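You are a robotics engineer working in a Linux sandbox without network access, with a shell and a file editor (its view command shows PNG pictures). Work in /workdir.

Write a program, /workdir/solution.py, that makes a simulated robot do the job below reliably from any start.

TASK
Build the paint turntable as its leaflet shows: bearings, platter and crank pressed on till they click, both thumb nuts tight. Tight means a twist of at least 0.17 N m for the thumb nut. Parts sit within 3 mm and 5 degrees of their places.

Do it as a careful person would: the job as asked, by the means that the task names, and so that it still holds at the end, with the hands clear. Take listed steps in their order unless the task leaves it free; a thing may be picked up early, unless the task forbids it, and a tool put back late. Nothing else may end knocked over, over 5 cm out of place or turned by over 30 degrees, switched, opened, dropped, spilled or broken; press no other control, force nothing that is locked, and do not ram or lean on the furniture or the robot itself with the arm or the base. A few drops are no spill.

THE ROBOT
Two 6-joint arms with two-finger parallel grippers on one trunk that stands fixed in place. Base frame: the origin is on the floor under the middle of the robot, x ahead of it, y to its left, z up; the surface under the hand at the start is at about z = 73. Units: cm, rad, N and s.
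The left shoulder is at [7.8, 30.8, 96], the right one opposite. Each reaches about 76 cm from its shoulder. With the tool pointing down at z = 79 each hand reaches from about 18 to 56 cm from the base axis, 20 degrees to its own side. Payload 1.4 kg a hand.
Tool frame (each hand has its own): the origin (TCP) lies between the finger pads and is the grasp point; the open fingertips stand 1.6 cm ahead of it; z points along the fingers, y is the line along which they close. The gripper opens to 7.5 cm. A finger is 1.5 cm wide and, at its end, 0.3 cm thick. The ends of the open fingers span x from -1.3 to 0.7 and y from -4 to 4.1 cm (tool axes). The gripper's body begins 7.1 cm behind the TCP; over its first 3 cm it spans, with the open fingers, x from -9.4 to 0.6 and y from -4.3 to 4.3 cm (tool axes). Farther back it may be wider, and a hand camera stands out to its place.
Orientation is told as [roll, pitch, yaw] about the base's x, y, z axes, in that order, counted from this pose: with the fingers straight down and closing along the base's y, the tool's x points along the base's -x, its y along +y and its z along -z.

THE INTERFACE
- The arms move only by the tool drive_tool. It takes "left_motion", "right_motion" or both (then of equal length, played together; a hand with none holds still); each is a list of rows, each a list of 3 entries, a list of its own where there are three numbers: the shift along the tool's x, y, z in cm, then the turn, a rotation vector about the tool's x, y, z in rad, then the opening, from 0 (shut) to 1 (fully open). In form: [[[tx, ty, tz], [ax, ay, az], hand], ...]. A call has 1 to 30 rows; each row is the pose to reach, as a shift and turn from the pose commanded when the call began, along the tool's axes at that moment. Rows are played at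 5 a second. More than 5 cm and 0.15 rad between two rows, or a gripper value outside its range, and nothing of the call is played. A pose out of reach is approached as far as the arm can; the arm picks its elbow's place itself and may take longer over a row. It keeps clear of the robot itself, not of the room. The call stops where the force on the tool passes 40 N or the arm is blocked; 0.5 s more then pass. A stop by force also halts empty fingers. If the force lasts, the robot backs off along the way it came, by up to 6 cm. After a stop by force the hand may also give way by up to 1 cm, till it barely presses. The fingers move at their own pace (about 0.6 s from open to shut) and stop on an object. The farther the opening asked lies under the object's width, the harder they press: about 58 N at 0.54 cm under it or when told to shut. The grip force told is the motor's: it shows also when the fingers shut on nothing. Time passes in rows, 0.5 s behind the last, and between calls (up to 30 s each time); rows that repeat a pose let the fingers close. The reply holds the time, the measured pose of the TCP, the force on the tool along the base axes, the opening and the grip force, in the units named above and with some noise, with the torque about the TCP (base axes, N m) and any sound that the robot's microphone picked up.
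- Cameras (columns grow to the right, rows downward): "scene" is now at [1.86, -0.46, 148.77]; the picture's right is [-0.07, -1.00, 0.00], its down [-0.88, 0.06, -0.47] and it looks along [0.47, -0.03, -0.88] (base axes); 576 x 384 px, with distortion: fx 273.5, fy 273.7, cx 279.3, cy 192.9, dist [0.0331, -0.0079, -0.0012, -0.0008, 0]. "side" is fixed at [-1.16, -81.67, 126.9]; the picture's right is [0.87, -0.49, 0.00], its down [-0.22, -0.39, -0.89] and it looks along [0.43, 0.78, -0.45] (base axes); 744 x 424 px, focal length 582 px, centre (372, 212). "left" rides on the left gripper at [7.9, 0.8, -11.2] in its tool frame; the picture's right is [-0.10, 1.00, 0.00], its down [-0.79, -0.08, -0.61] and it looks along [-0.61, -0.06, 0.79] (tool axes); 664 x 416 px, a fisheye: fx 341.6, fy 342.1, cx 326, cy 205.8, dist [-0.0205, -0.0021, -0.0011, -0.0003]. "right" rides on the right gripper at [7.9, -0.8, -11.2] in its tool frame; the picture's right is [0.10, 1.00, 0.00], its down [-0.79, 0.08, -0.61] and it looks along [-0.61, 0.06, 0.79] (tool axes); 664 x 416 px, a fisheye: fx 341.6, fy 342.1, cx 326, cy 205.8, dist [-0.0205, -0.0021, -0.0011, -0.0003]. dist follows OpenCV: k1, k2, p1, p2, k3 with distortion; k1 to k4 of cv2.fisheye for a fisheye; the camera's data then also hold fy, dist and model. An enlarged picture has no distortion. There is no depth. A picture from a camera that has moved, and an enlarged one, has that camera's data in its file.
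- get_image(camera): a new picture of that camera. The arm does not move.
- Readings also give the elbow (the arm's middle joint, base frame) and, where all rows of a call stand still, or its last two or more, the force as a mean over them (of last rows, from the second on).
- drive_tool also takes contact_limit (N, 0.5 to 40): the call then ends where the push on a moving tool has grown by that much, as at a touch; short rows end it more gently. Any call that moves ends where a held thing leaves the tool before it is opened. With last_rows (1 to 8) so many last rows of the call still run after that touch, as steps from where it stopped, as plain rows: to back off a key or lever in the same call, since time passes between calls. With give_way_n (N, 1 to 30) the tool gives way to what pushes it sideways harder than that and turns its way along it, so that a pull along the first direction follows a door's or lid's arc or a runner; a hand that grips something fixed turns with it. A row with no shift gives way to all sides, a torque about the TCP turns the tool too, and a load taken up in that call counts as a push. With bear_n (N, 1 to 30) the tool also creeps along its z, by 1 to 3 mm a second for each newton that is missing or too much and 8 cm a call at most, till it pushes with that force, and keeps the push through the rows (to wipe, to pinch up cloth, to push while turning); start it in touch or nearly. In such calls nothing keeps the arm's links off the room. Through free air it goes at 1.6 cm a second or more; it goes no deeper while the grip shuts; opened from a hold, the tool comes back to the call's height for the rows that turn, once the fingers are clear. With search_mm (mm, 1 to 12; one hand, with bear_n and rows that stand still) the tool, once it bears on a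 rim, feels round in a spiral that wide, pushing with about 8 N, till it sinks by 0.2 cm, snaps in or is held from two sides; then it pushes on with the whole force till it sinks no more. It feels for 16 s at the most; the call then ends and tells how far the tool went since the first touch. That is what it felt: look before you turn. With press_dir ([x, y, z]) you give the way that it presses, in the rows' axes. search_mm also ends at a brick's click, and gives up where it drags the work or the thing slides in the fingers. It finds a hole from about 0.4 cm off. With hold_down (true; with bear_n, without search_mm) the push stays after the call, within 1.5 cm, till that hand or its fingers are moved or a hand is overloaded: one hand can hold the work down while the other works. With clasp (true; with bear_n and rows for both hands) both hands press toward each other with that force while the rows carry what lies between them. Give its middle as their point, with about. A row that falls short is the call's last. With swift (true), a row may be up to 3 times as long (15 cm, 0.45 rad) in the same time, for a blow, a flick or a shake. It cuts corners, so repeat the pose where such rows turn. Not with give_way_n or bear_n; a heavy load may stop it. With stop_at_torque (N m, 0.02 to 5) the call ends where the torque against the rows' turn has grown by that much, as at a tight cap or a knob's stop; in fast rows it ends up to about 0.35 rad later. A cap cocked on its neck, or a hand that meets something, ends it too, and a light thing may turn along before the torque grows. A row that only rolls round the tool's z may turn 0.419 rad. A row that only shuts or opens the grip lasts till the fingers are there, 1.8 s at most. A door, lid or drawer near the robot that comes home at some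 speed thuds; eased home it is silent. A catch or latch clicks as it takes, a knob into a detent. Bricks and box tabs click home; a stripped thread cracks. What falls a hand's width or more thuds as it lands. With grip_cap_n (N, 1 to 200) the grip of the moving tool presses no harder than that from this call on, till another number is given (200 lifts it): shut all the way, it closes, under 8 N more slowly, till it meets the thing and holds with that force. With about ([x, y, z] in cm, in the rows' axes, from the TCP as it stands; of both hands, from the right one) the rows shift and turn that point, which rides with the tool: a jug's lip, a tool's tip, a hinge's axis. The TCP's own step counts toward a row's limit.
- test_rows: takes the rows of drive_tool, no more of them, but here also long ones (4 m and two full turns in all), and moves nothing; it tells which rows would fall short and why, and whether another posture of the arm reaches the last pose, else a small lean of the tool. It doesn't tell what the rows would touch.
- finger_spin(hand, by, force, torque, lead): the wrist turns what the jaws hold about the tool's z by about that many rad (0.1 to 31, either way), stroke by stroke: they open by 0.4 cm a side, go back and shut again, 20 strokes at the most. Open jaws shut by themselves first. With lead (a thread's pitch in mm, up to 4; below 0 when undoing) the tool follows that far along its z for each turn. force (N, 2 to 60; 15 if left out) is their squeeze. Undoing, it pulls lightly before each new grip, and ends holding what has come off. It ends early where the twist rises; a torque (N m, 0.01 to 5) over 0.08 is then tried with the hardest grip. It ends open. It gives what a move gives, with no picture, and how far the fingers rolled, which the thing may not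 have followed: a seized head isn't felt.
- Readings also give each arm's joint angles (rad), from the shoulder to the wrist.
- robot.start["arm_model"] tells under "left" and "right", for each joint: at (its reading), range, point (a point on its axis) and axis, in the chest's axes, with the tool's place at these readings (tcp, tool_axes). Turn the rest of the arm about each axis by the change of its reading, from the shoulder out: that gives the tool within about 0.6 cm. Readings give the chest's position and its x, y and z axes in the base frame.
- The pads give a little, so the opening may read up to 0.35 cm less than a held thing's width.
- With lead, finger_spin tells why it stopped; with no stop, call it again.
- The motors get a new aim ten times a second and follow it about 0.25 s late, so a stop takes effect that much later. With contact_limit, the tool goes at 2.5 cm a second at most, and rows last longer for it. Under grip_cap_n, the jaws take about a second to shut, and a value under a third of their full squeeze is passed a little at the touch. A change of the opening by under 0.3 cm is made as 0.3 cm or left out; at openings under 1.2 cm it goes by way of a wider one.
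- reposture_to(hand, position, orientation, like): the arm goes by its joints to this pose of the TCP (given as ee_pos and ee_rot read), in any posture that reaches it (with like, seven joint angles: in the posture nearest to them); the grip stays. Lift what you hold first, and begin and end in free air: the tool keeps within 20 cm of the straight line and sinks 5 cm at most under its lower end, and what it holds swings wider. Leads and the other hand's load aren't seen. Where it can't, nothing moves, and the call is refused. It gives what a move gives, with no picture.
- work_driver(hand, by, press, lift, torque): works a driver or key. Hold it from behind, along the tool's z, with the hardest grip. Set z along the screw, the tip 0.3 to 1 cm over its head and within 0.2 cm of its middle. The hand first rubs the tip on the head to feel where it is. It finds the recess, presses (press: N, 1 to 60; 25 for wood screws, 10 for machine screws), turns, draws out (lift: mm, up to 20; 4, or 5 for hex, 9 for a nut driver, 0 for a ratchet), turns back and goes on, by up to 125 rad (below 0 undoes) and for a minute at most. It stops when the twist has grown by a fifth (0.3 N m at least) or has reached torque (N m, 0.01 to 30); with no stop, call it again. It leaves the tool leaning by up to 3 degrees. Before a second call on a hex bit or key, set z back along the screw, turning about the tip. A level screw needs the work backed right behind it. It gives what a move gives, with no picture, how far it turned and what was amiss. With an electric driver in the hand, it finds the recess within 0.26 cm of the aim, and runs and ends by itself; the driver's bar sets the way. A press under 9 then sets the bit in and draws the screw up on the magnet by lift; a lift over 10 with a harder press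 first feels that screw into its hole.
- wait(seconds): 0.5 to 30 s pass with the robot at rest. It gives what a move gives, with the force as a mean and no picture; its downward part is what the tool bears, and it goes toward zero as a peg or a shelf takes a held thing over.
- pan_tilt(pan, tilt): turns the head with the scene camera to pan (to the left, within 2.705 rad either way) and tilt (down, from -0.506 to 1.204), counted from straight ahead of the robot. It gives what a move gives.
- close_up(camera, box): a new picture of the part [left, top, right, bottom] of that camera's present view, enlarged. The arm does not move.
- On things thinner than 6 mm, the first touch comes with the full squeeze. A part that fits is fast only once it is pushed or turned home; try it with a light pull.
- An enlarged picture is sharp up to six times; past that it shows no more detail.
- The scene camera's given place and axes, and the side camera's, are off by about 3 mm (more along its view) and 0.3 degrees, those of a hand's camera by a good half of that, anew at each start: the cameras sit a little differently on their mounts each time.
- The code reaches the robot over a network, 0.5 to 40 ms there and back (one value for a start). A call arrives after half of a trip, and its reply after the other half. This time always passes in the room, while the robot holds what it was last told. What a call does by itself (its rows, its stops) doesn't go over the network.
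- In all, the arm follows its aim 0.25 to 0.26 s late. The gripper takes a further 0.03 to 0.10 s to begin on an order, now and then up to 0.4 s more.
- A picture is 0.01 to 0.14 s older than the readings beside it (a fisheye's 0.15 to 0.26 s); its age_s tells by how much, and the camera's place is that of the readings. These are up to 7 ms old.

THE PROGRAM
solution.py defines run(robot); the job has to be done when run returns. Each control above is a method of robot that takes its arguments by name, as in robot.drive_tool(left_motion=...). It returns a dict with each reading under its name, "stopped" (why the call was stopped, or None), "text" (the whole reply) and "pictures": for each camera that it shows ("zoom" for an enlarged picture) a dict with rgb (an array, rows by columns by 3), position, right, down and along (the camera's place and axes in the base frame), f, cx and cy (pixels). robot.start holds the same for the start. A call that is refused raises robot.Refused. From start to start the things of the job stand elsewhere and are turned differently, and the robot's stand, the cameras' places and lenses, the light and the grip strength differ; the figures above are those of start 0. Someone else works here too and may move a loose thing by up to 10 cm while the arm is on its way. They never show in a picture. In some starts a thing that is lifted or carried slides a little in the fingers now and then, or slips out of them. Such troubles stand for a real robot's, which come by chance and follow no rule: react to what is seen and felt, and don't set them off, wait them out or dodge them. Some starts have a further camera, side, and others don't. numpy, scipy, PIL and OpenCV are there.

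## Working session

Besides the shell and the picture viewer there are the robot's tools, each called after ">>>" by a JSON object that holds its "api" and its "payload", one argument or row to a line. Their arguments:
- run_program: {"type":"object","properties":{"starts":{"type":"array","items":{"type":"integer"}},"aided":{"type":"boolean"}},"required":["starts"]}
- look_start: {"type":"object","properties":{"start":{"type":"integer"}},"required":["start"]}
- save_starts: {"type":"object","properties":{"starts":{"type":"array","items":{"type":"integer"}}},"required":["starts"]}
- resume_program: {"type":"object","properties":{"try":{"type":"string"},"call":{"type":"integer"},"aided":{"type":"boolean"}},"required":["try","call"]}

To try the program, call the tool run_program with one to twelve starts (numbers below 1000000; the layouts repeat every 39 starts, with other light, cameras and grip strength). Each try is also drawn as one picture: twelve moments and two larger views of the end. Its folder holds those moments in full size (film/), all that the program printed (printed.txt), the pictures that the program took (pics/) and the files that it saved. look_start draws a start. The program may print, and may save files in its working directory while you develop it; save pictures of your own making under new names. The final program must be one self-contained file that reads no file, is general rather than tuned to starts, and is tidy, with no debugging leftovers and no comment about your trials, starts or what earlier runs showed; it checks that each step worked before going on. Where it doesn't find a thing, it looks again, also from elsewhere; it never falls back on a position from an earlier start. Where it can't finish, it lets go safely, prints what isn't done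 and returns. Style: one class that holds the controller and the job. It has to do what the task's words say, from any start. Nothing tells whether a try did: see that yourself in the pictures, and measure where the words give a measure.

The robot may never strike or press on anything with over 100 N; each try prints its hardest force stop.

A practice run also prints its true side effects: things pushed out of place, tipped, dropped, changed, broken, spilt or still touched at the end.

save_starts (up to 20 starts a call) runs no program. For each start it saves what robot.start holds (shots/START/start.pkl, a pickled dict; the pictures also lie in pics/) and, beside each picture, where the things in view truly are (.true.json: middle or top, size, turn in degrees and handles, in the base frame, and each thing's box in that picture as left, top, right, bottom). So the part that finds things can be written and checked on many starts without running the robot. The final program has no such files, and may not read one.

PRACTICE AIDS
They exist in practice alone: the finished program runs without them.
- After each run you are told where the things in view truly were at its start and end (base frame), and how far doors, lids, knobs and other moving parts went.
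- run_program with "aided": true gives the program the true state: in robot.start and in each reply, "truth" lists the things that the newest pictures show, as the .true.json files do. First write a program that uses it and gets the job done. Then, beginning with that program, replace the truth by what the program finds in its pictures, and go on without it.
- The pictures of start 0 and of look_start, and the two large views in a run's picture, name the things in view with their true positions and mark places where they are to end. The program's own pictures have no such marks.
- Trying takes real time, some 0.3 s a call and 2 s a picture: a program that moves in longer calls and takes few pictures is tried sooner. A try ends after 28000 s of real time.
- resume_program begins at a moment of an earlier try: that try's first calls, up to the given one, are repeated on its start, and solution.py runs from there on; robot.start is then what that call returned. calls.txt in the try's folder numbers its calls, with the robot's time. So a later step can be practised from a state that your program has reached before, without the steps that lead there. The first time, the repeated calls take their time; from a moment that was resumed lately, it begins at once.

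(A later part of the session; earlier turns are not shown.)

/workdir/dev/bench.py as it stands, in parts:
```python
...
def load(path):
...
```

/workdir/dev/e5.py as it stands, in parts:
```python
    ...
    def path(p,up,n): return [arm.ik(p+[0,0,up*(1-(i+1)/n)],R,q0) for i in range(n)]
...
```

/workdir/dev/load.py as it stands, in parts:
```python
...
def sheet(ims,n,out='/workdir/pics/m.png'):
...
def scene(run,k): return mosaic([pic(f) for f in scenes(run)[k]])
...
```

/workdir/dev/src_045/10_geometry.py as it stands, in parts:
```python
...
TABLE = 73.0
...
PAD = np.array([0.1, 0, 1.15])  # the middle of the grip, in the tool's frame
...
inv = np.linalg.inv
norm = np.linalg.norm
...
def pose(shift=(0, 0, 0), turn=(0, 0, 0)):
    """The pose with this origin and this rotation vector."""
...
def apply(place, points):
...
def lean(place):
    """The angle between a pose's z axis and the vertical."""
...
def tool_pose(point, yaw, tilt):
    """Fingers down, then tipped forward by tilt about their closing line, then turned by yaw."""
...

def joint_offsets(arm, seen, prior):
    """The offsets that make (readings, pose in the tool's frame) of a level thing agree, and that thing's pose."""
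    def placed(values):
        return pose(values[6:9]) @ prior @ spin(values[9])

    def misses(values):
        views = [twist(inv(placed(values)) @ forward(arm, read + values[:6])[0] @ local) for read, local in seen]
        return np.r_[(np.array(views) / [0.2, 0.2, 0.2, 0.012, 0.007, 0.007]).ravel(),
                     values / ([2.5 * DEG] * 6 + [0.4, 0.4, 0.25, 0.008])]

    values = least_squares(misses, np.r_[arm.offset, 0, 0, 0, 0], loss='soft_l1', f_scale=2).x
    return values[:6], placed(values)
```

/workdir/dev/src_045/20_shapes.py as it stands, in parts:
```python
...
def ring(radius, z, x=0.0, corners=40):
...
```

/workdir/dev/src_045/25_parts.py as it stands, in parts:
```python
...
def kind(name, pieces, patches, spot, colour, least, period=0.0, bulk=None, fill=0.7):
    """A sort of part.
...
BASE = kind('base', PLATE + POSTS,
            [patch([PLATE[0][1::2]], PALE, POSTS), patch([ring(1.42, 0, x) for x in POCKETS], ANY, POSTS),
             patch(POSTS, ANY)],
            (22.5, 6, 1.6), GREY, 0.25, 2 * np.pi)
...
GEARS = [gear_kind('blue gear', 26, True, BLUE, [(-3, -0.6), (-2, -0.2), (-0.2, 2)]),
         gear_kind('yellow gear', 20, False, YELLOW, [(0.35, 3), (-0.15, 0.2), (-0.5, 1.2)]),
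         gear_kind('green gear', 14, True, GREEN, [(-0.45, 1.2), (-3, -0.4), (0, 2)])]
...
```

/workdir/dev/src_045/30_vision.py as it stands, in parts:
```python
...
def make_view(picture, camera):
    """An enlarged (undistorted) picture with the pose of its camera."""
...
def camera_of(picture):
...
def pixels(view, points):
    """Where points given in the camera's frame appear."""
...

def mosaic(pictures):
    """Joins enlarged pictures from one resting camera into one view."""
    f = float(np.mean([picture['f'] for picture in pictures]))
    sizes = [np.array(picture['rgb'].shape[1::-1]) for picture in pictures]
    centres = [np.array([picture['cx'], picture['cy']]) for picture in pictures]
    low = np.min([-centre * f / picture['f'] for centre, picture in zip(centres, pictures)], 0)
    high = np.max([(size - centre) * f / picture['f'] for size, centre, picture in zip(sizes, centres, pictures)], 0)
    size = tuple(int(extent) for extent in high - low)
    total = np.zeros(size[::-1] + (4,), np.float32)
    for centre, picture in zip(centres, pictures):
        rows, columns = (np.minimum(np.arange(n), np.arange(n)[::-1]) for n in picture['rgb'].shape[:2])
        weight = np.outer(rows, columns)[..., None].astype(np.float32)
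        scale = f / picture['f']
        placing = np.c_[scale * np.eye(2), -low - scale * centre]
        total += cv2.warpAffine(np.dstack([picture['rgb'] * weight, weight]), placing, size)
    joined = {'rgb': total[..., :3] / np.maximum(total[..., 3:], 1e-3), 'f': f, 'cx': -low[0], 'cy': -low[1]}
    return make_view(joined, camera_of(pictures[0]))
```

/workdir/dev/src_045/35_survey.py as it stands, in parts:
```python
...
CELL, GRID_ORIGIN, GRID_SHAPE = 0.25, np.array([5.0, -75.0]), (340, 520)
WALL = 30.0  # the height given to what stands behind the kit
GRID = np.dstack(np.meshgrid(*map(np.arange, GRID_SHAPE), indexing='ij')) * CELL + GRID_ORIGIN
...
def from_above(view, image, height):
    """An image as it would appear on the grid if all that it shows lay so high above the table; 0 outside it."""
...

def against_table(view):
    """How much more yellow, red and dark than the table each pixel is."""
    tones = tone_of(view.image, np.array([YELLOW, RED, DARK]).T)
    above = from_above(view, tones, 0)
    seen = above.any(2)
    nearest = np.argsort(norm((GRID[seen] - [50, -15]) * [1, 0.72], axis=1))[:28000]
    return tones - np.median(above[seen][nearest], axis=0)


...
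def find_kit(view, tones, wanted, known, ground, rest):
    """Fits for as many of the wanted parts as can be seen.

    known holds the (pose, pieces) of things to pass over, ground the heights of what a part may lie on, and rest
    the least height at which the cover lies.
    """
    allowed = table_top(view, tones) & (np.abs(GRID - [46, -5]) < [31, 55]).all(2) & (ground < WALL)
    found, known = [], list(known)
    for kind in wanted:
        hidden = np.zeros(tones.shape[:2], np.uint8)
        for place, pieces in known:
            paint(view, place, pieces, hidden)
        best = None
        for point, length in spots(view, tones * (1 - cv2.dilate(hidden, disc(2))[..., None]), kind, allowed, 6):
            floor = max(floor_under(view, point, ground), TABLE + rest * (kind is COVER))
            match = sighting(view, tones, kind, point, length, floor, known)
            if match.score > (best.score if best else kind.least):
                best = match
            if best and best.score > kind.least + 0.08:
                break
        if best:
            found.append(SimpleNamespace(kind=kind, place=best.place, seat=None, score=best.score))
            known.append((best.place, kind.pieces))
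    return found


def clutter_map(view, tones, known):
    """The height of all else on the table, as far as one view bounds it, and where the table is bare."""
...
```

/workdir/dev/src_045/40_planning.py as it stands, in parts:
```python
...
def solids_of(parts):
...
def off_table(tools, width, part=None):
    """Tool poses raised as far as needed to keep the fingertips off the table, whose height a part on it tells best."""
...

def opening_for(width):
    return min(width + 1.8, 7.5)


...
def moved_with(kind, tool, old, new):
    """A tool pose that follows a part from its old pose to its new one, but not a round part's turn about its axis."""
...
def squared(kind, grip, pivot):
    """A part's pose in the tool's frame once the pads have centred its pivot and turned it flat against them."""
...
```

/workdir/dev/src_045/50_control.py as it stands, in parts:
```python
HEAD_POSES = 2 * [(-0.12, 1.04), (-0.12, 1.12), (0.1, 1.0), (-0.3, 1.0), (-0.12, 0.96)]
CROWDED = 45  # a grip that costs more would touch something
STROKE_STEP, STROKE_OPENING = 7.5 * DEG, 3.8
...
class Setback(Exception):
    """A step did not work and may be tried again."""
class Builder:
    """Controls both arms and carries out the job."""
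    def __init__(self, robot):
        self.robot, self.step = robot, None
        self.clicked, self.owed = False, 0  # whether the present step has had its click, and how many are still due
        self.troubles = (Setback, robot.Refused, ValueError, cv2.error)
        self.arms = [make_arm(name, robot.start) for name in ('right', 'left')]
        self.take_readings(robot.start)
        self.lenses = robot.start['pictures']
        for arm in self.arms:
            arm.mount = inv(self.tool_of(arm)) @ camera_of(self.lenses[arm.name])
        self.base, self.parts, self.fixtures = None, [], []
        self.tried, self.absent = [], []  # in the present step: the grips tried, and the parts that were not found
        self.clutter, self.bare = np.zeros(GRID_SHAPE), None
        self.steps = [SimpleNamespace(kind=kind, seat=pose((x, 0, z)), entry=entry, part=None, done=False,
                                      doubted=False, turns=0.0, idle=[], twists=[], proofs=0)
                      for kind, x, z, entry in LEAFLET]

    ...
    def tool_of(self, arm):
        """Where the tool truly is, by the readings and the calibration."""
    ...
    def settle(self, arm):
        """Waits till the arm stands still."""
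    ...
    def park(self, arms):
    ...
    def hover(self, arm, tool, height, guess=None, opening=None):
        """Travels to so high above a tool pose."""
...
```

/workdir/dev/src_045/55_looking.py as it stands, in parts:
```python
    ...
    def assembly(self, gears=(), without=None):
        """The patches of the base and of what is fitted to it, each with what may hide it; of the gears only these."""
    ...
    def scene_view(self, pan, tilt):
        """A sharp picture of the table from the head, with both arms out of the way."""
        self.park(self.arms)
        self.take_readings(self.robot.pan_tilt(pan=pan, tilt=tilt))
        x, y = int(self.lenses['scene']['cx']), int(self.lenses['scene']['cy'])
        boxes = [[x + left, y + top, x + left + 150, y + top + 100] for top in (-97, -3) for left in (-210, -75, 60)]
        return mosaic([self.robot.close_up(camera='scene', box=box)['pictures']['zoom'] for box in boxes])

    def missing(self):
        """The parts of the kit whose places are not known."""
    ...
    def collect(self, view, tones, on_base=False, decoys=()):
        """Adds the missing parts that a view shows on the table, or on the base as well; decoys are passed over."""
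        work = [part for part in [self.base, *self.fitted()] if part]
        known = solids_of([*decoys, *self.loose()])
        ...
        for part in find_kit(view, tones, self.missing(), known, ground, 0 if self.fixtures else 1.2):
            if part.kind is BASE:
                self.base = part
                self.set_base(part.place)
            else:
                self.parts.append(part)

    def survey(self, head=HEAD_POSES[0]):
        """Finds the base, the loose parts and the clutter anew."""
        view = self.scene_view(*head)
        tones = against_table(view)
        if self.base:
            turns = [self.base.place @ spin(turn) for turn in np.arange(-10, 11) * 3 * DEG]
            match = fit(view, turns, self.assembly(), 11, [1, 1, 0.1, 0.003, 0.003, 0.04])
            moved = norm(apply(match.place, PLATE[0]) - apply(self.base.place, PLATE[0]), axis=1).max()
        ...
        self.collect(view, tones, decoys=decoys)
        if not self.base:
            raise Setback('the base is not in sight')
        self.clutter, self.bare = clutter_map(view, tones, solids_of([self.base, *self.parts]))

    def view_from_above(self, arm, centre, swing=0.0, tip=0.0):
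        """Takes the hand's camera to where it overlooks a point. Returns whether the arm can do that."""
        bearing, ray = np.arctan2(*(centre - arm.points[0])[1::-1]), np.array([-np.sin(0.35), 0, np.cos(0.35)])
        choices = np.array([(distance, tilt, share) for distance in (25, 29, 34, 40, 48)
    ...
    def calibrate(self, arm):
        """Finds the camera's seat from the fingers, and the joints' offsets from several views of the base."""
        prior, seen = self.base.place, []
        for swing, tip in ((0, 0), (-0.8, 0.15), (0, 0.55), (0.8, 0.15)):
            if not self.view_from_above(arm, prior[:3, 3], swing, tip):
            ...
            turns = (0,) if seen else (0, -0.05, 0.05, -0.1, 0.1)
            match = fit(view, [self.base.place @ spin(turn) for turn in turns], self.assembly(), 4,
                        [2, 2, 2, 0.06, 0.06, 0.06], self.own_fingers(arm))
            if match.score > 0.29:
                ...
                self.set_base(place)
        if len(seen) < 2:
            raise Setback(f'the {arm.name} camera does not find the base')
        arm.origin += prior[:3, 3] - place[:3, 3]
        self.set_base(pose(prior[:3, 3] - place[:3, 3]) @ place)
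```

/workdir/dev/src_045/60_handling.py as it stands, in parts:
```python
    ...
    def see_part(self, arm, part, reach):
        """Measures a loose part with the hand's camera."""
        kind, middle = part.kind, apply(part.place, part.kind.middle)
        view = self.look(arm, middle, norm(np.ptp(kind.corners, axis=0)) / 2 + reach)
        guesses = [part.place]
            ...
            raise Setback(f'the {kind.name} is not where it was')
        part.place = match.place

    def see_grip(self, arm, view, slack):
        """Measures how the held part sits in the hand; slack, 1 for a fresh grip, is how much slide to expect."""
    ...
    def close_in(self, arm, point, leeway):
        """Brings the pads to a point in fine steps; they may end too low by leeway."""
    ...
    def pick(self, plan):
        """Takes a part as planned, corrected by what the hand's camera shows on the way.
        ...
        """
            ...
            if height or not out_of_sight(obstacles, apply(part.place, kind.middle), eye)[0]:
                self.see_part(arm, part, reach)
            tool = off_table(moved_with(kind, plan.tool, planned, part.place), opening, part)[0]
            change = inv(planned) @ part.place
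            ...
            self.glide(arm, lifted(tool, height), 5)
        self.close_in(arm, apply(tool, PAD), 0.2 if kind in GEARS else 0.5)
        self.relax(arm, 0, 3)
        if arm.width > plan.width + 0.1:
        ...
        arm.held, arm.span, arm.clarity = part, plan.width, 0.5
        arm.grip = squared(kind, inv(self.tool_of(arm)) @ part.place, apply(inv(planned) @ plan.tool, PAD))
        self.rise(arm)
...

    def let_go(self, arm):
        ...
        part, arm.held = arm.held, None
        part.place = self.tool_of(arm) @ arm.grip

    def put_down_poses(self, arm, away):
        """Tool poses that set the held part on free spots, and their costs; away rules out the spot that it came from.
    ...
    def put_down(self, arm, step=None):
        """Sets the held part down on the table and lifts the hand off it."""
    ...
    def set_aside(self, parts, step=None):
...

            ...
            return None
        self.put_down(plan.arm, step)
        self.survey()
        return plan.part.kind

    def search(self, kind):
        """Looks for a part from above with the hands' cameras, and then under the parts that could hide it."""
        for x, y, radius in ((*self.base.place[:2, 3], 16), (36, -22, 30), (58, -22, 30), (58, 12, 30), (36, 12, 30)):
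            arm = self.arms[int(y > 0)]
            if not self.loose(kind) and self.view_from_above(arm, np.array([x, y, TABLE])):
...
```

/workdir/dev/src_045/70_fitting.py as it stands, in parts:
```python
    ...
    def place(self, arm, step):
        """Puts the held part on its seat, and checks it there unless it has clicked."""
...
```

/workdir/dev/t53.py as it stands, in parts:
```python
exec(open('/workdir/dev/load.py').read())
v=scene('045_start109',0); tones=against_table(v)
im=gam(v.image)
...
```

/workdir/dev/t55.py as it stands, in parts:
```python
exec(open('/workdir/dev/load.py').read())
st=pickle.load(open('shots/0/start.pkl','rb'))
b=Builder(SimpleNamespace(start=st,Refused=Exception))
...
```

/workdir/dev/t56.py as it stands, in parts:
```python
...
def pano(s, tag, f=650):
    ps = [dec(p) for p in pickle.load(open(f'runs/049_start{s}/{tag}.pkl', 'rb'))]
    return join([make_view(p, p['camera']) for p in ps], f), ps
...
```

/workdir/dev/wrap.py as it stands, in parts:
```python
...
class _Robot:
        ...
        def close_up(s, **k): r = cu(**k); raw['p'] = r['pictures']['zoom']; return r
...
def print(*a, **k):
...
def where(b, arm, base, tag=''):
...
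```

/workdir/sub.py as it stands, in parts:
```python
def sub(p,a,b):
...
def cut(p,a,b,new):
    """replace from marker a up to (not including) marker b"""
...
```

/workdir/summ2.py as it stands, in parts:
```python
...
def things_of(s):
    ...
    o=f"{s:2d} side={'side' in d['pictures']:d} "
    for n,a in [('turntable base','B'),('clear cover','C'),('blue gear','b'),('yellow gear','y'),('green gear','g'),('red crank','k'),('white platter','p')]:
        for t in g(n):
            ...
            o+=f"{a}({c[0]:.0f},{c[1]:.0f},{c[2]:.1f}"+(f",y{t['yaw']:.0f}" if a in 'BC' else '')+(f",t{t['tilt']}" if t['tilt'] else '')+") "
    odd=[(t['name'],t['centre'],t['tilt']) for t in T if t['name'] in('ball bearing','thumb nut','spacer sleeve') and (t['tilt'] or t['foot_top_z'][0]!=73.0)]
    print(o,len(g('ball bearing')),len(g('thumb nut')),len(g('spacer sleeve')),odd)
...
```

View /workdir/pics/m.png

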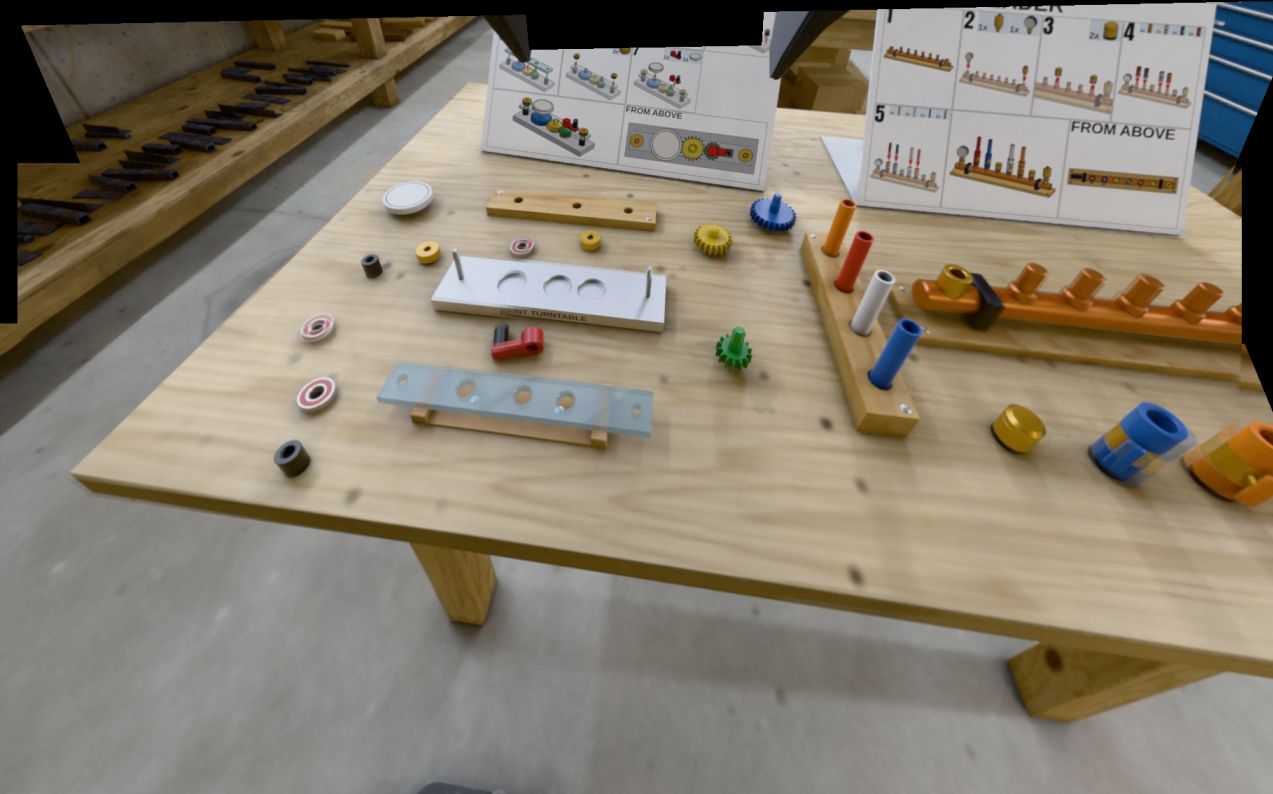

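```bash
cd /workdir; cat summ2.py | head -30; cat > dev/t57.py <<'EOF'
__name__='x'
exec(open('/workdir/dev/t56.py').read())
def join(views, f):
    first = SimpleNamespace(camera=views[len(views) // 2].camera, f=f, centre=np.zeros(2))
    def marks(view):
        return pixels(view, apply(inv(view.camera), ring(10, TABLE, 45, corners=4))).astype(np.float32)
    warps = [cv2.getPerspectiveTransform(marks(view), marks(first)) for view in views]
    corners = np.vstack([cv2.perspectiveTransform(np.array([[[0, 0], [1, 0], [0, 1], [1, 1.0]]]) * view.image.shape[1::-1], warp)[0] for view, warp in zip(views, warps)])
    low, high = np.clip([corners.min(0), corners.max(0)], -1.4 * f, 1.4 * f)
    size = tuple(int(extent) for extent in high - low)
    total = np.zeros(size[::-1] + (4,), np.float32)
    for view, warp in zip(views, warps):
        rows, columns = (np.minimum(np.arange(n), np.arange(n)[::-1]) for n in view.image.shape[:2])
        tile = cv2.warpPerspective(np.dstack([view.image, np.outer(rows, columns).astype(np.float32)]), np.c_[np.eye(3, 2), np.r_[-low, 1]] @ warp, size)
        total = np.where(tile[..., 3:] > total[..., 3:], tile, total)
    return SimpleNamespace(image=np.ascontiguousarray(total[..., :3]), camera=first.camera, f=f, centre=-low)
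st=pickle.load(open('shots/0/start.pkl','rb'))
NAMES={'base':'turntable base','bearing':'ball bearing','sleeve':'spacer sleeve','cover':'clear cover','platter':'white platter','crank':'red crank'}
def truth_of(s):
    return things_of(s%39)
def report(s,b):
    T=truth_of(s); T=list(T.values()) if isinstance(T,dict) else T
    out=[]
    for p in [b.base]*bool(b.base)+b.parts:
        m=apply(p.place,p.kind.middle); n=NAMES.get(p.kind.name,p.kind.name)
        d=min(norm(np.array(t['middle'][:2])-m[:2]) for t in T if t['name']==n)
        out.append('%s %.1f/%.2f'%(p.kind.name[:4],d,p.score))
    return ' '.join(out)+'  MISSING '+','.join(k.name for k in b.missing())
if sys.argv[0].endswith('t57.py'):
  for tag in sys.argv[1].split(','):
    for s in map(int,sys.argv[2:]):
        if not os.path.exists(f'runs/049_start{s}/{tag}.pkl'): continue
        v,ps=pano(s,tag); t0=time.time()
        b=Builder(SimpleNamespace(start=st,Refused=Exception))
        b.collect(v,against_table(v))
        print(tag,s,'%.0fs'%(time.time()-t0),report(s,b),flush=True)
EOF
python - <<'EOF'
import sys; sys.path.insert(0,'/workdir')
from summ2 import things_of
t=things_of(3); print(type(t), t[0] if isinstance(t,list) else list(t.items())[0])
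EOF
```

```text
import json,glob,sys,os,pickle
import numpy as np
def things_of(s):
    things={}
    for f in sorted(glob.glob(f'shots/{s}/pics/*.true.json')):
        j=json.load(open(f))
        for t in j['things']:
            things[(t['name'],tuple(t.get('centre',t.get('top'))))]=t
    return [t for k,t in sorted(things.items())]
if __name__=='__main__':
  for s in range(40):
    d=pickle.load(open(f'shots/{s}/start.pkl','rb'))
    T=things_of(s)
    def g(n): return [t for t in T if t['name']==n]
    o=f"{s:2d} side={'side' in d['pictures']:d} "
    for n,a in [('turntable base','B'),('clear cover','C'),('blue gear','b'),('yellow gear','y'),('green gear','g'),('red crank','k'),('white platter','p')]:
        for t in g(n):
            c=t['centre']
            o+=f"{a}({c[0]:.0f},{c[1]:.0f},{c[2]:.1f}"+(f",y{t['yaw']:.0f}" if a in 'BC' else '')+(f",t{t['tilt']}" if t['tilt'] else '')+") "
    odd=[(t['name'],t['centre'],t['tilt']) for t in T if t['name'] in('ball bearing','thumb nut','spacer sleeve') and (t['tilt'] or t['foot_top_z'][0]!=73.0)]
    print(o,len(g('ball bearing')),len(g('thumb nut')),len(g('spacer sleeve')),odd)
  al=np.array([t['centre'] for s in range(40) for t in things_of(s) if t['name'] in ('ball bearing','thumb nut','spacer sleeve','blue gear','yellow gear','green gear','red crank','white platter')])
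  print(al.min(0),al.max(0))
  print(set(t['name'] for s in range(40) for t in things_of(s)))
<class 'list'> {'name': 'ball bearing', 'centre': [33.0, -0.5, 73.4], 'size': [2.6, 2.6, 0.8], 'yaw': 152.0, 'tilt': 0, 'foot_top_z': [73.0, 73.8], 'box': [291, 237, 308, 249]}
```

```bash
cd /workdir; sed -i "s/t\['middle'\]/t['centre']/" dev/t57.py; (python dev/t57.py raw 21 60 99 138 177 109 35 0 3 12 7 26 > /tmp/a.txt 2>&1 &  python dev/t57.py cal 21 60 99 138 177 35 0 3 12 7 26 > /tmp/b.txt 2>&1; wait); cat /tmp/a.txt /tmp/b.txt
```

```text
raw 21 10s base 16.8/0.28 cove 2.1/0.45 blue 2.0/0.62 yell 1.8/0.60 gree 3.6/0.47 plat 5.8/0.26 cran 1.5/0.64 bear 2.9/0.51 bear 2.7/0.37 slee 1.5/0.63 slee 2.0/0.69 thum 2.1/0.52 thum 34.2/0.54  MISSING bearing
raw 60 9s base 3.2/0.52 cove 2.1/0.46 blue 1.9/0.67 yell 1.9/0.60 gree 3.2/0.59 plat 5.6/0.32 cran 1.8/0.64 bear 2.9/0.61 bear 5.3/0.31 slee 2.1/0.70 slee 1.6/0.66 thum 1.9/0.58  MISSING bearing,thumb nut
raw 99 9s base 3.0/0.47 cove 1.7/0.45 blue 1.5/0.66 yell 1.5/0.60 gree 2.9/0.60 plat 5.3/0.32 cran 1.2/0.63 bear 2.6/0.62 bear 5.1/0.32 slee 1.6/0.70 slee 1.1/0.67 thum 1.7/0.58  MISSING bearing,thumb nut
raw 138 9s base 3.2/0.51 cove 2.0/0.45 blue 1.9/0.62 yell 1.8/0.60 gree 3.1/0.60 plat 6.8/0.27 cran 1.6/0.63 bear 2.8/0.60 bear 5.5/0.32 slee 1.9/0.70 slee 1.4/0.67 thum 1.9/0.56 thum 34.7/0.52  MISSING bearing
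raw 177 9s base 3.3/0.50 cove 2.1/0.45 blue 2.0/0.65 yell 2.0/0.60 gree 3.2/0.60 plat 7.0/0.29 cran 1.8/0.63 bear 3.0/0.65 bear 5.5/0.33 slee 2.1/0.70 slee 1.6/0.64 thum 2.0/0.59 thum 34.9/0.55  MISSING bearing
raw 109 10s base 2.0/0.44 cove 1.5/0.52 blue 3.6/0.61 yell 2.9/0.64 gree 1.8/0.70 plat 2.5/0.43 cran 1.5/0.60 bear 1.2/0.47 bear 2.2/0.36 slee 1.9/0.67 slee 1.3/0.66 thum 2.5/0.65 thum 2.0/0.63  MISSING bearing
raw 35 7s base 1.3/0.39 cove 1.1/0.60 blue 2.1/0.77 yell 1.3/0.51 gree 1.6/0.69 plat 2.1/0.46 cran 1.5/0.68 bear 1.4/0.41 bear 1.9/0.45 bear 1.5/0.35 slee 1.9/0.76 slee 1.0/0.64 thum 1.8/0.70 thum 1.5/0.60  MISSING 
raw 0 8s base 1.4/0.53 cove 1.4/0.47 blue 2.3/0.73 yell 2.2/0.68 gree 1.5/0.49 plat 2.7/0.49 cran 1.6/0.61 bear 1.8/0.61 bear 2.3/0.39 slee 1.9/0.75 slee 11.2/0.61 thum 1.9/0.67  MISSING bearing,thumb nut
raw 3 6s base 4.0/0.48 cove 3.4/0.56 blue 5.9/0.72 yell 2.9/0.62 gree 6.5/0.56 plat 6.5/0.52 cran 4.3/0.67 bear 3.9/0.49 slee 6.2/0.61 slee 9.4/0.58 thum 4.8/0.60 thum 3.6/0.62  MISSING bearing,bearing
raw 12 14s base 2.9/0.50 cove 2.2/0.35 blue 4.9/0.78 yell 2.6/0.38 gree 2.7/0.60 plat 7.8/0.48 cran 5.0/0.56 bear 2.5/0.51 bear 2.9/0.50 bear 4.4/0.46 slee 6.7/0.62 slee 7.9/0.64 thum 3.0/0.61 thum 39.4/0.55  MISSING 
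raw 7 8s base 0.7/0.62 cove 0.3/0.52 blue 1.7/0.55 yell 0.7/0.48 gree 1.8/0.64 plat 0.3/0.54 cran 2.8/0.69 bear 0.8/0.59 bear 0.3/0.58 bear 0.8/0.30 slee 0.6/0.62 thum 2.5/0.66 thum 0.2/0.44  MISSING sleeve
raw 26 12s base 1.2/0.44 cove 1.1/0.37 blue 1.8/0.74 yell 1.5/0.57 gree 1.9/0.57 plat 0.3/0.32 bear 1.4/0.54 bear 1.5/0.41 bear 0.7/0.37 slee 0.4/0.67 thum 1.7/0.59 thum 1.4/0.46  MISSING crank,sleeve
cal 21 8s base 0.6/0.48 cove 0.8/0.45 blue 0.2/0.67 yell 0.1/0.58 gree 1.2/0.52 plat 0.3/0.49 cran 0.3/0.65 bear 0.6/0.58 bear 0.8/0.52 bear 0.9/0.50 slee 0.2/0.70 slee 0.4/0.75 thum 0.2/0.57 thum 0.5/0.46  MISSING 
cal 60 7s base 1.3/0.54 cove 1.4/0.50 blue 1.0/0.70 yell 1.0/0.60 gree 1.8/0.52 plat 1.5/0.50 cran 1.0/0.64 bear 1.3/0.63 bear 1.3/0.54 bear 1.4/0.51 slee 1.1/0.75 slee 1.0/0.73 thum 1.1/0.61 thum 33.8/0.55  MISSING 
cal 99 6s base 0.4/0.54 cove 0.6/0.41 blue 0.2/0.67 yell 0.3/0.62 gree 0.5/0.60 plat 0.7/0.46 cran 0.4/0.64 bear 0.4/0.61 bear 0.6/0.55 bear 0.6/0.54 slee 0.3/0.75 slee 0.2/0.70 thum 0.5/0.53 thum 0.2/0.62  MISSING 
cal 138 8s base 1.0/0.59 cove 1.2/0.46 blue 0.9/0.68 yell 0.8/0.58 gree 1.5/0.47 plat 1.1/0.49 cran 0.8/0.63 bear 1.0/0.61 bear 1.0/0.57 bear 1.1/0.52 slee 0.9/0.75 slee 0.8/0.72 thum 0.8/0.59 thum 34.0/0.57  MISSING 
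cal 177 8s base 0.7/0.61 cove 0.9/0.41 blue 0.5/0.69 yell 0.4/0.60 gree 0.7/0.61 plat 0.9/0.49 cran 0.4/0.64 bear 0.6/0.61 bear 0.9/0.54 bear 0.7/0.59 slee 0.5/0.75 slee 0.4/0.72 thum 0.5/0.66  MISSING thumb nut
cal 35 7s base 0.5/0.51 cove 0.6/0.60 blue 1.2/0.78 yell 0.6/0.48 gree 0.4/0.69 plat 0.7/0.49 cran 0.5/0.68 bear 0.5/0.65 bear 0.6/0.61 bear 0.6/0.46 slee 0.7/0.72 slee 0.6/0.74 thum 0.5/0.70 thum 0.7/0.69  MISSING 
cal 0 10s base 0.2/0.47 cove 0.4/0.48 blue 0.9/0.71 yell 0.5/0.65 gree 0.3/0.49 plat 0.5/0.47 cran 0.3/0.59 bear 0.3/0.64 bear 0.5/0.54 slee 12.1/0.60 slee 0.3/0.53 thum 0.4/0.54 thum 0.5/0.64  MISSING bearing
cal 3 6s base 0.7/0.53 cove 0.6/0.59 blue 1.3/0.74 yell 0.2/0.50 gree 1.1/0.68 plat 0.9/0.47 cran 0.8/0.67 bear 0.6/0.52 bear 1.3/0.41 slee 1.2/0.64 slee 1.6/0.65 thum 0.8/0.66 thum 1.0/0.67  MISSING bearing
cal 12 8s base 0.5/0.52 cove 0.5/0.44 blue 1.2/0.71 yell 0.6/0.58 gree 0.4/0.59 plat 0.8/0.46 cran 0.7/0.65 bear 0.6/0.50 bear 0.7/0.50 bear 0.6/0.45 slee 0.8/0.65 slee 0.9/0.67 thum 0.6/0.65 thum 0.5/0.52  MISSING 
cal 7 7s base 0.2/0.63 cove 0.4/0.52 blue 0.2/0.74 yell 0.3/0.47 gree 0.2/0.49 plat 0.4/0.54 cran 0.6/0.72 bear 0.5/0.60 bear 0.2/0.60 bear 0.2/0.59 slee 0.3/0.61 thum 0.5/0.68 thum 29.4/0.51  MISSING sleeve
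cal 26 11s base 0.4/0.45 cove 0.6/0.30 blue 0.5/0.74 yell 0.4/0.58 gree 0.5/0.58 plat 0.5/0.38 cran 0.5/0.67 bear 0.4/0.53 bear 0.4/0.40 bear 0.4/0.39 slee 0.5/0.67 slee 0.9/0.63 thum 0.6/0.44  MISSING thumb nut
```

```bash
cd /workdir; cat > dev/t58.py <<'EOF'
exec(open('/workdir/dev/t57.py').read())
def maps(v):
    b=Builder(SimpleNamespace(start=st,Refused=Exception)); tones=against_table(v)
    b.collect(v,tones)
    if not b.base: return np.zeros((340,520,3),np.uint8),b
    c,bare=clutter_map(v,tones,solids_of([b.base,*b.parts]))
    im=gam(from_above(v,v.image,0))//2
    im[bare,1]+=60; im[c>0,0]+=60; im[c>2.5,0]+=60; im[c>=WALL,2]+=120
    return np.ascontiguousarray(im[::-1,::-1]),b
ims=[]
if sys.argv[1]=='pano':
    for s,tag in ((109,'raw'),(35,'cal'),(0,'cal'),(3,'cal'),(7,'cal'),(26,'cal')): ims.append(maps(pano(s,tag)[0])[0])
else:
    for run,s,gains in (('049_start35',35,(1,1.1,1.2)),('045_start103',103,(1,1.15,1.3)),('049_start3',3,(1.15,1.3,1.45))):
        v0=scene(run,0)
        for g in gains:
            v=SimpleNamespace(**{**vars(v0),'image':np.minimum(v0.image*g,255).astype(np.float32)})
            im,b=maps(v); ims.append(im)
            print(s,g,np.median(from_above(v,v.image,0)[(np.abs(GRID-[46,-8])<[15,20]).all(2)],0),report(s,b),flush=True)
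    v=scene('045_start109',0); print(109,np.median(from_above(v,v.image,0)[(np.abs(GRID-[46,-8])<[15,20]).all(2)],0))
sheet(ims,3,'/workdir/pics/%s.png'%sys.argv[1])
EOF
(python dev/t58.py pano & python dev/t58.py gain; wait)
```

```text
35 1 [246.67 226.47 189.53] base 0.2/0.54 cove 0.2/0.54 blue 0.8/0.71 yell 0.2/0.60 gree 0.3/0.71 plat 0.2/0.51 cran 0.3/0.73 bear 0.2/0.70 bear 0.2/0.57 bear 0.3/0.54 slee 0.2/0.79 slee 0.2/0.80 thum 0.3/0.67 thum 0.3/0.64  MISSING 
35 1.1 [255.   248.93 208.48] base 0.2/0.48 cove 0.2/0.54 blue 0.8/0.71 yell 0.2/0.59 gree 0.3/0.71 plat 0.5/0.55 cran 0.3/0.73 bear 0.2/0.71 bear 0.2/0.57 bear 0.3/0.58 slee 0.2/0.79 slee 0.2/0.65 thum 0.3/0.67 thum 0.3/0.65  MISSING 
35 1.2 [255.   255.   227.41] cove 0.2/0.45 blue 0.7/0.71 yell 0.2/0.60 gree 0.3/0.72 cran 0.2/0.74 bear 0.2/0.71 bear 0.2/0.57 bear 0.3/0.55 slee 0.2/0.66 thum 0.3/0.69 thum 0.3/0.65  MISSING base,platter,sleeve
103 1 [231.21 213.05 187.37] base 0.4/0.53 cove 0.4/0.51 blue 0.9/0.71 yell 0.5/0.43 gree 0.3/0.66 plat 1.0/0.50 cran 0.5/0.64 bear 0.5/0.61 bear 0.6/0.58 bear 0.6/0.52 slee 0.6/0.70 slee 0.5/0.71 thum 0.4/0.62 thum 0.5/0.66  MISSING 
103 1.15 [255.   244.97 215.47] cove 0.4/0.52 blue 0.9/0.72 yell 0.5/0.40 gree 0.3/0.67 plat 40.5/0.37 cran 0.5/0.65 bear 0.6/0.58 bear 0.5/0.60 bear 0.6/0.49 slee 0.5/0.72 slee 0.6/0.66 thum 0.4/0.64 thum 0.5/0.67  MISSING base
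103 1.3 [255.   255.   243.43] cove 0.4/0.34 blue 1.0/0.73 yell 0.6/0.40 gree 0.3/0.68 cran 0.5/0.66 bear 0.5/0.52 bear 0.5/0.50 bear 0.5/0.35 slee 0.5/0.57 thum 0.4/0.66 thum 0.5/0.67  MISSING base,platter,sleeve
3 1.15 [250.13 236.88 199.1 ] base 0.4/0.49 cove 0.2/0.54 blue 0.7/0.67 yell 0.2/0.56 gree 0.4/0.64 plat 0.8/0.49 cran 0.5/0.72 bear 0.2/0.66 bear 0.5/0.55 slee 0.4/0.73 slee 0.6/0.62 thum 0.5/0.66 thum 0.5/0.65  MISSING bearing
3 1.3 [255.   255.   225.05] cove 0.2/0.53 blue 0.7/0.66 yell 0.2/0.55 gree 0.4/0.63 cran 0.5/0.73 bear 0.2/0.61 bear 0.5/0.50 slee 0.6/0.56 slee 0.4/0.53 thum 0.5/0.68 thum 0.5/0.62  MISSING base,platter,bearing
3 1.45 [255.   255.   250.61] blue 0.7/0.67 yell 0.2/0.55 gree 0.4/0.65 cran 0.4/0.73 bear 0.3/0.51 bear 0.5/0.36 thum 0.5/0.68 thum 0.5/0.61  MISSING base,cover,platter,bearing,sleeve,sleeve
109 [254.53 254.49 250.13]
```

View /workdir/pics/pano.png

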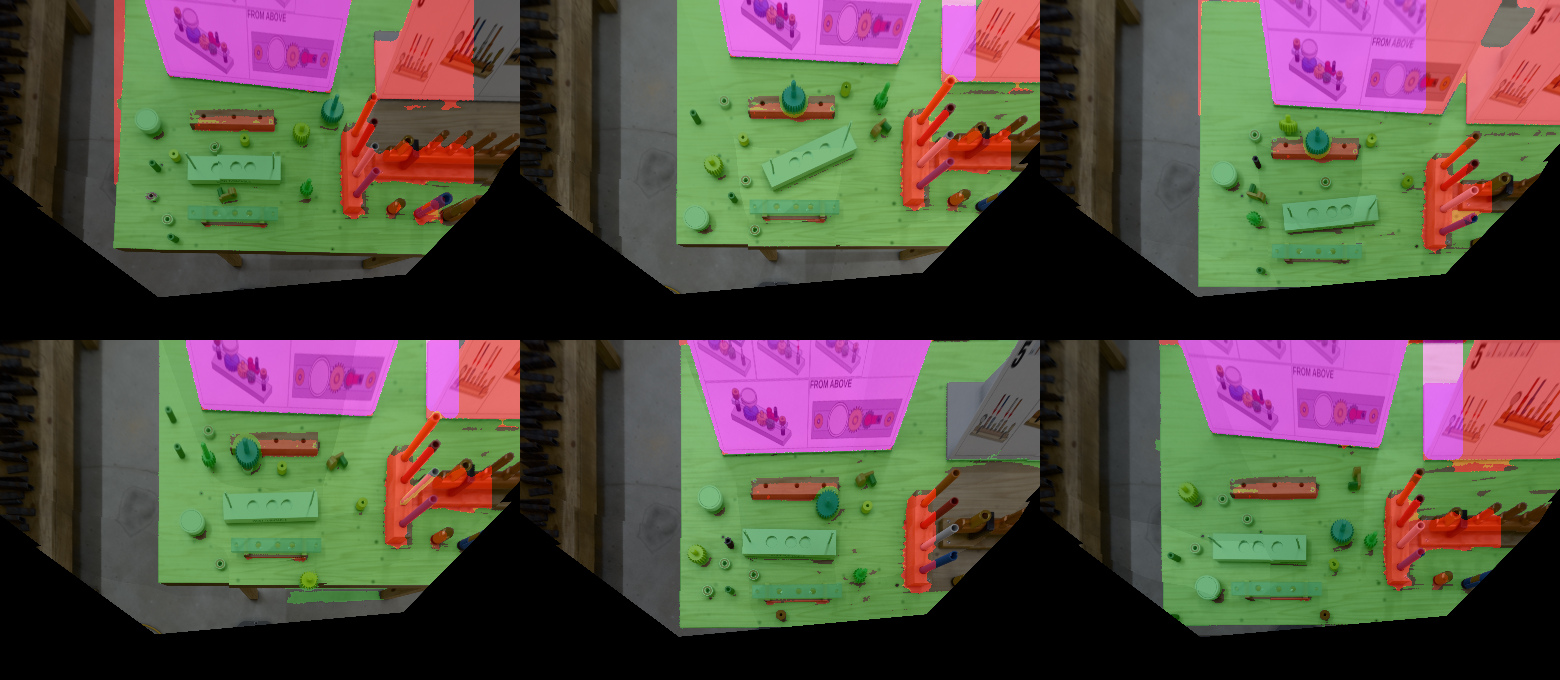

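View /workdir/pics/gain.png

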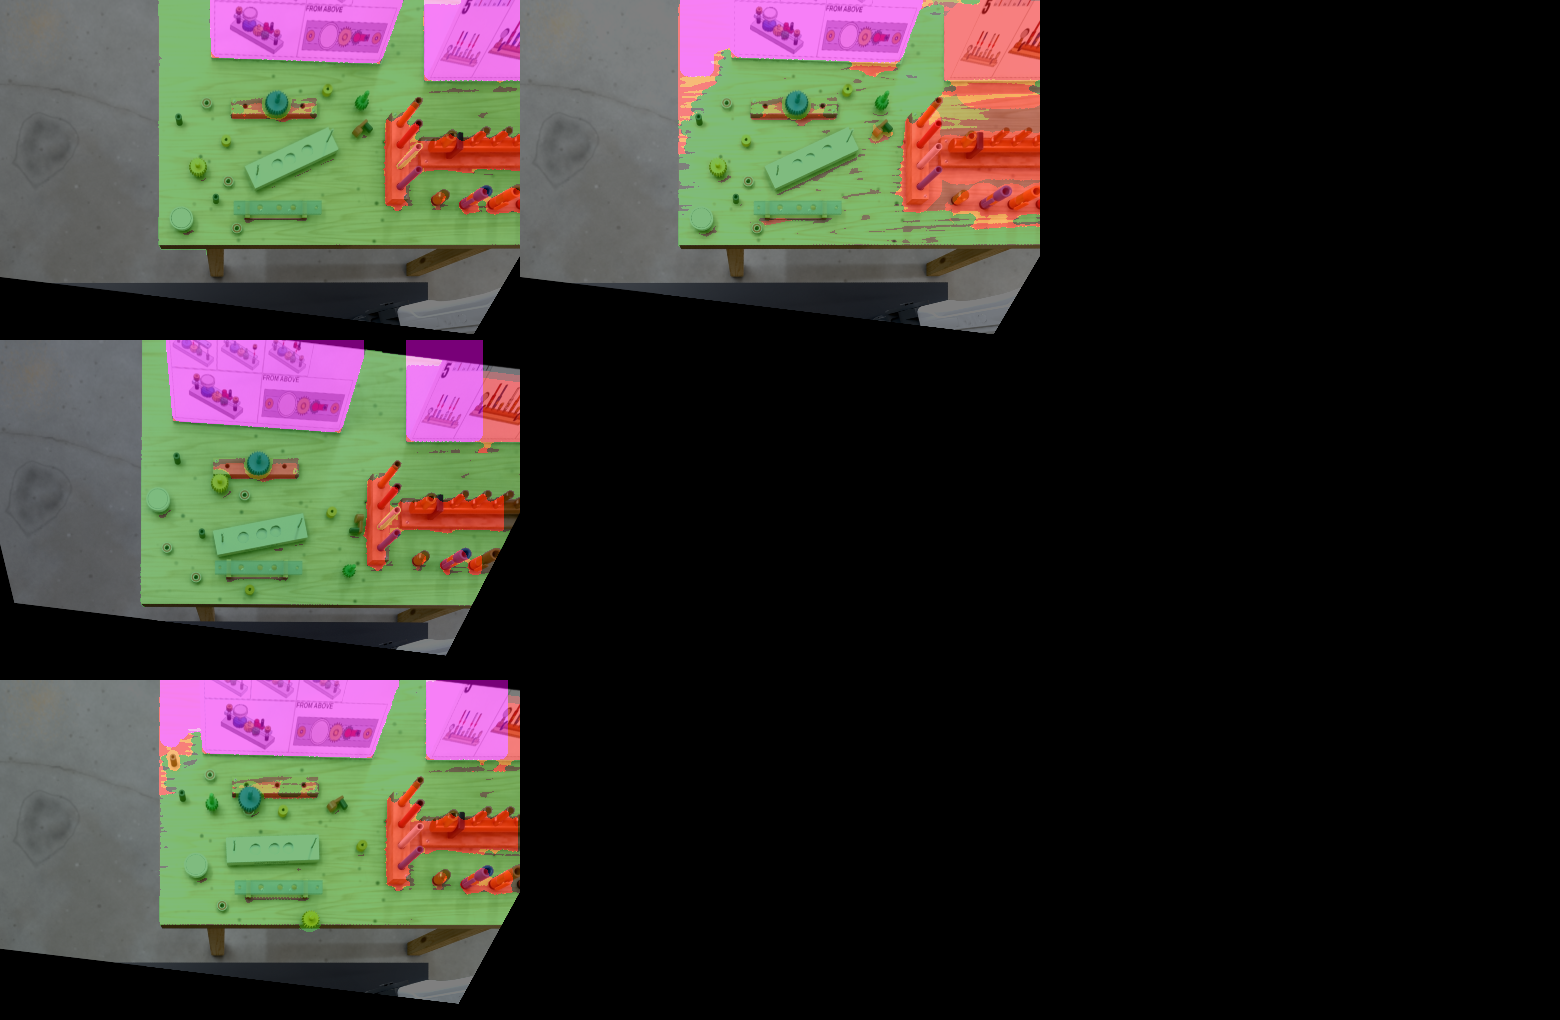

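```bash
cd /workdir; cat sub.py; cat > _e.py <<'EOF'
from sub import *
cut('30', 'def mosaic(pictures):', None, '''def mosaic(views):
    """Joins views from about one place into one along the first, with 12 pixels a cm at the table's middle."""
    marks = ring(10, TABLE, 45, corners=4)
    camera = views[0].camera
    joined = SimpleNamespace(camera=camera, f=12 * norm(camera[:3, 3] - marks.mean(0)), centre=np.zeros(2))

    def warp(view):
        return cv2.getPerspectiveTransform(*(pixels(each, apply(inv(each.camera), marks)).astype(np.float32)
                                             for each in (view, joined)))

    square = np.array([[[0, 0], [1, 0], [0, 1], [1, 1.0]]])
    corners = np.vstack([cv2.perspectiveTransform(square * view.image.shape[1::-1], warp(view))[0] for view in views])
    low, high = np.clip([corners.min(0), corners.max(0)], -1.4 * joined.f, 1.4 * joined.f)
    joined.centre, size = -low, tuple(int(extent) for extent in high - low)
    total = np.zeros(size[::-1] + (4,), np.float32)
    for view in views:
        rows, columns = (np.minimum(np.arange(n), np.arange(n)[::-1]) for n in view.image.shape[:2])
        tile = cv2.warpPerspective(np.dstack([view.image, np.outer(rows, columns).astype(np.float32)]), warp(view), size)
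        np.copyto(total, tile, where=tile[..., 3:] > total[..., 3:])
    joined.image = total[..., :3].copy()
    return joined
''')
sub('35', '''def against_table(view):''', '''def washed_out(view):
    """Whether a view is so bright that the table's colour is lost."""
    return np.median(from_above(view, view.image, 0)[(np.abs(GRID - [46, -8]) < [15, 20]).all(2)], 0).max() > 249


def against_table(view):''')
sub('35', '''found.append(SimpleNamespace(kind=kind, place=best.place, seat=None, score=best.score))''',
 '''found.append(SimpleNamespace(kind=kind, place=best.place, seat=None, seen=None))''')
sub('10', '''def joint_offsets(arm, seen, prior):
    """The offsets that make (readings, pose in the tool's frame) of a level thing agree, and that thing's pose."""''',
'''def joint_offsets(arm, seen, prior, doubt):
    """The offsets that make (readings, pose in the tool's frame) of a level thing agree, and that thing's pose.

    doubt is how far the thing may lie from its prior pose.
    """''')
sub('10', '[0.4, 0.4, 0.25, 0.008]', '[doubt, doubt, 0.25, 0.008]')
sub('50', '''        self.clutter, self.bare = np.zeros(GRID_SHAPE), None
''', '''        self.clutter, self.bare = np.zeros(GRID_SHAPE), None
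        self.by_hand = False  # whether a hand's camera overlooks the table in place of the head's
''')
sub('55', '''        return mosaic([self.robot.close_up(camera='scene', box=box)['pictures']['zoom'] for box in boxes])
''', '''        pictures = [self.robot.close_up(camera='scene', box=box)['pictures']['zoom'] for box in boxes]
        return mosaic([make_view(picture, camera_of(picture)) for picture in pictures])

    def hand_view(self, y):
        """A sharp picture of the table from the right hand's camera, which is tipped about one place."""
        arm, views = self.arms[0], []
        for tilt in (-0.05, 0.3, 0.62):
            self.hover(arm, tool_pose((18, y, 111), 0, tilt) @ pose(-arm.mount[:3, 3]), 0, opening=7.5)
            self.settle(arm)
            for left in (50, 230, 410):
                picture = self.robot.close_up(camera=arm.name, box=[left, 5, left + 195, 155])['pictures']['zoom']
                views.append(make_view(picture, self.tool_of(arm) @ arm.mount))
        self.park(self.arms)
        return mosaic(views)
''')
sub('55', '''            if part.kind is BASE:
                self.base = part''', '''            part.seen = self.reply['clock']
            if part.kind is BASE:
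                self.base = part''')
sub('55', '''        view = self.scene_view(*head)
        tones''', '''        view = self.scene_view(*head)
        self.by_hand |= washed_out(view)
        if self.by_hand:
            view = self.hand_view(30 * head[0] - 11)
        tones''')
sub('55', '''        if not self.base:
            raise Setback('the base is not in sight')''', '''        if not self.base:
            self.by_hand = not self.by_hand
            raise Setback('the base is not in sight')''')
sub('55', '''        prior, seen = self.base.place, []
''', '''        prior, doubt, seen = self.base.place, 3 if self.by_hand else 0.4, []
''')
sub('55', '''self.assembly(), 4,
''', '''self.assembly(), 3.6 + doubt,
''')
sub('55', 'joint_offsets(arm, seen, prior)', 'joint_offsets(arm, seen, prior, doubt)')
sub('55', '''        if len(seen) < 2:
''', '''        if len(seen) < 2:
            self.base = None
''')
sub('80', '''        self.survey()
        for arm in self.arms[::-1]:
            self.calibrate(arm)
''', '''        if not self.base:
            self.survey()
        for arm in self.arms[::-1]:
            self.calibrate(arm)
        if self.by_hand:
            self.survey()
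''')
sub('40', '''def opening_for(width):''', '''def restless(part):
    """Whether a part may wander over the table, as the small gear does when it leans on its stub and teeth."""
    return part.kind is GEARS[2] and 0.2 < lean(part.place) < 1


def opening_for(width):''')
sub('40', '''CROWDED = 45''', '''WANDER = 0.45  # the highest speed of a restless part
GRAB_TIME = 3.5  # from the last look at a part till the fingers have it
CROWDED = 45''')
sub('60', '''        """Measures a loose part with the hand's camera."""
        kind, middle = part.kind, apply(part.place, part.kind.middle)
''', '''        """Measures a loose part with the hand's camera. Returns the velocity with which it wanders."""
        kind, middle = part.kind, apply(part.place, part.kind.middle)
        reach += restless(part) * min(WANDER * (self.reply['clock'] + 1 - part.seen), 7)
''')
sub('60', '''        part.place = match.place

    def see_grip''', '''        velocity = (apply(match.place, kind.middle) - middle) * [1, 1, 0] / (self.reply['clock'] - part.seen)
        part.place, part.seen = match.place, self.reply['clock']
        return velocity * restless(part)

    def see_grip''')
sub('60', '''                self.see_part(arm, part, reach)
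            tool = off_table(moved_with(''', '''                lead = GRAB_TIME * self.see_part(arm, part, reach)
            tool = off_table(pose(lead) @ moved_with(''')
sub('60', '''        self.close_in(arm, apply(tool, PAD), 0.2 if kind in GEARS else 0.5)
''', '''        if norm(lead) < 0.4:
            self.close_in(arm, apply(tool, PAD), 0.2 if kind in GEARS else 0.5)
''')
sub('60', '''squared(kind, inv(self.tool_of(arm)) @ part.place, apply(inv(planned) @ plan.tool, PAD))''',
 '''squared(kind, inv(self.tool_of(arm)) @ pose(lead) @ part.place, apply(inv(planned) @ plan.tool, PAD))''')
sub('60', '''        part.place = self.tool_of(arm) @ arm.grip

    def put_down_poses''', '''        part.place, part.seen = self.tool_of(arm) @ arm.grip, self.reply['clock']

    def put_down_poses''')
sub('60', '''        self.put_down(plan.arm, step)
        self.survey()
''', '''        self.put_down(plan.arm, step)
        for _ in range(4):
            if restless(plan.part):
                plan = self.plan(plan.part)
                if plan.cost < 2 * CROWDED and self.pick(plan):
                    self.put_down(plan.arm, step)
        self.survey()
''')
EOF
python _e.py; grep -n "\.score" src/[4-9]*.py | grep -v match | grep -v "teeth\|other\|slid"; awk 'length>120' src/*.py
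```

```text
def sub(p,a,b):
    import glob
    p=glob.glob(f'/workdir/src/{p}*')[0] if p[0].isdigit() else '/workdir/'+p
    s=open(p).read(); assert a in s,(p,a); open(p,'w').write(s.replace(a,b))
def cut(p,a,b,new):
    """replace from marker a up to (not including) marker b"""
    import glob
    p=glob.glob(f'/workdir/src/{p}*')[0] if p[0].isdigit() else '/workdir/'+p
    s=open(p).read(); i=s.index(a); j=s.index(b,i+1) if b else len(s); open(p,'w').write(s[:i]+new+s[j:])
        tile = cv2.warpPerspective(np.dstack([view.image, np.outer(rows, columns).astype(np.float32)]), warp(view), size)Traceback (most recent call last):
  File "/workdir/_e.py", line 101, in <module>
    sub('40', '''CROWDED = 45''', '''WANDER = 0.45  # the highest speed of a restless part
    ~~~^^^^^^^^^^^^^^^^^^^^^^^^^^^^^^^^^^^^^^^^^^^^^^^^^^^^^^^^^^^^^^^^^^^^^^^^^^^^^^^^^^^
    GRAB_TIME = 3.5  # from the last look at a part till the fingers have it
    ^^^^^^^^^^^^^^^^^^^^^^^^^^^^^^^^^^^^^^^^^^^^^^^^^^^^^^^^^^^^^^^^^^^^^^^^
    CROWDED = 45''')
    ^^^^^^^^^^^^^^^^
  File "/workdir/sub.py", line 4, in sub
    s=open(p).read(); assert a in s,(p,a); open(p,'w').write(s.replace(a,b))
                             ^^^^^^
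AssertionError: ('/workdir/src/40_planning.py', 'CROWDED = 45')
```

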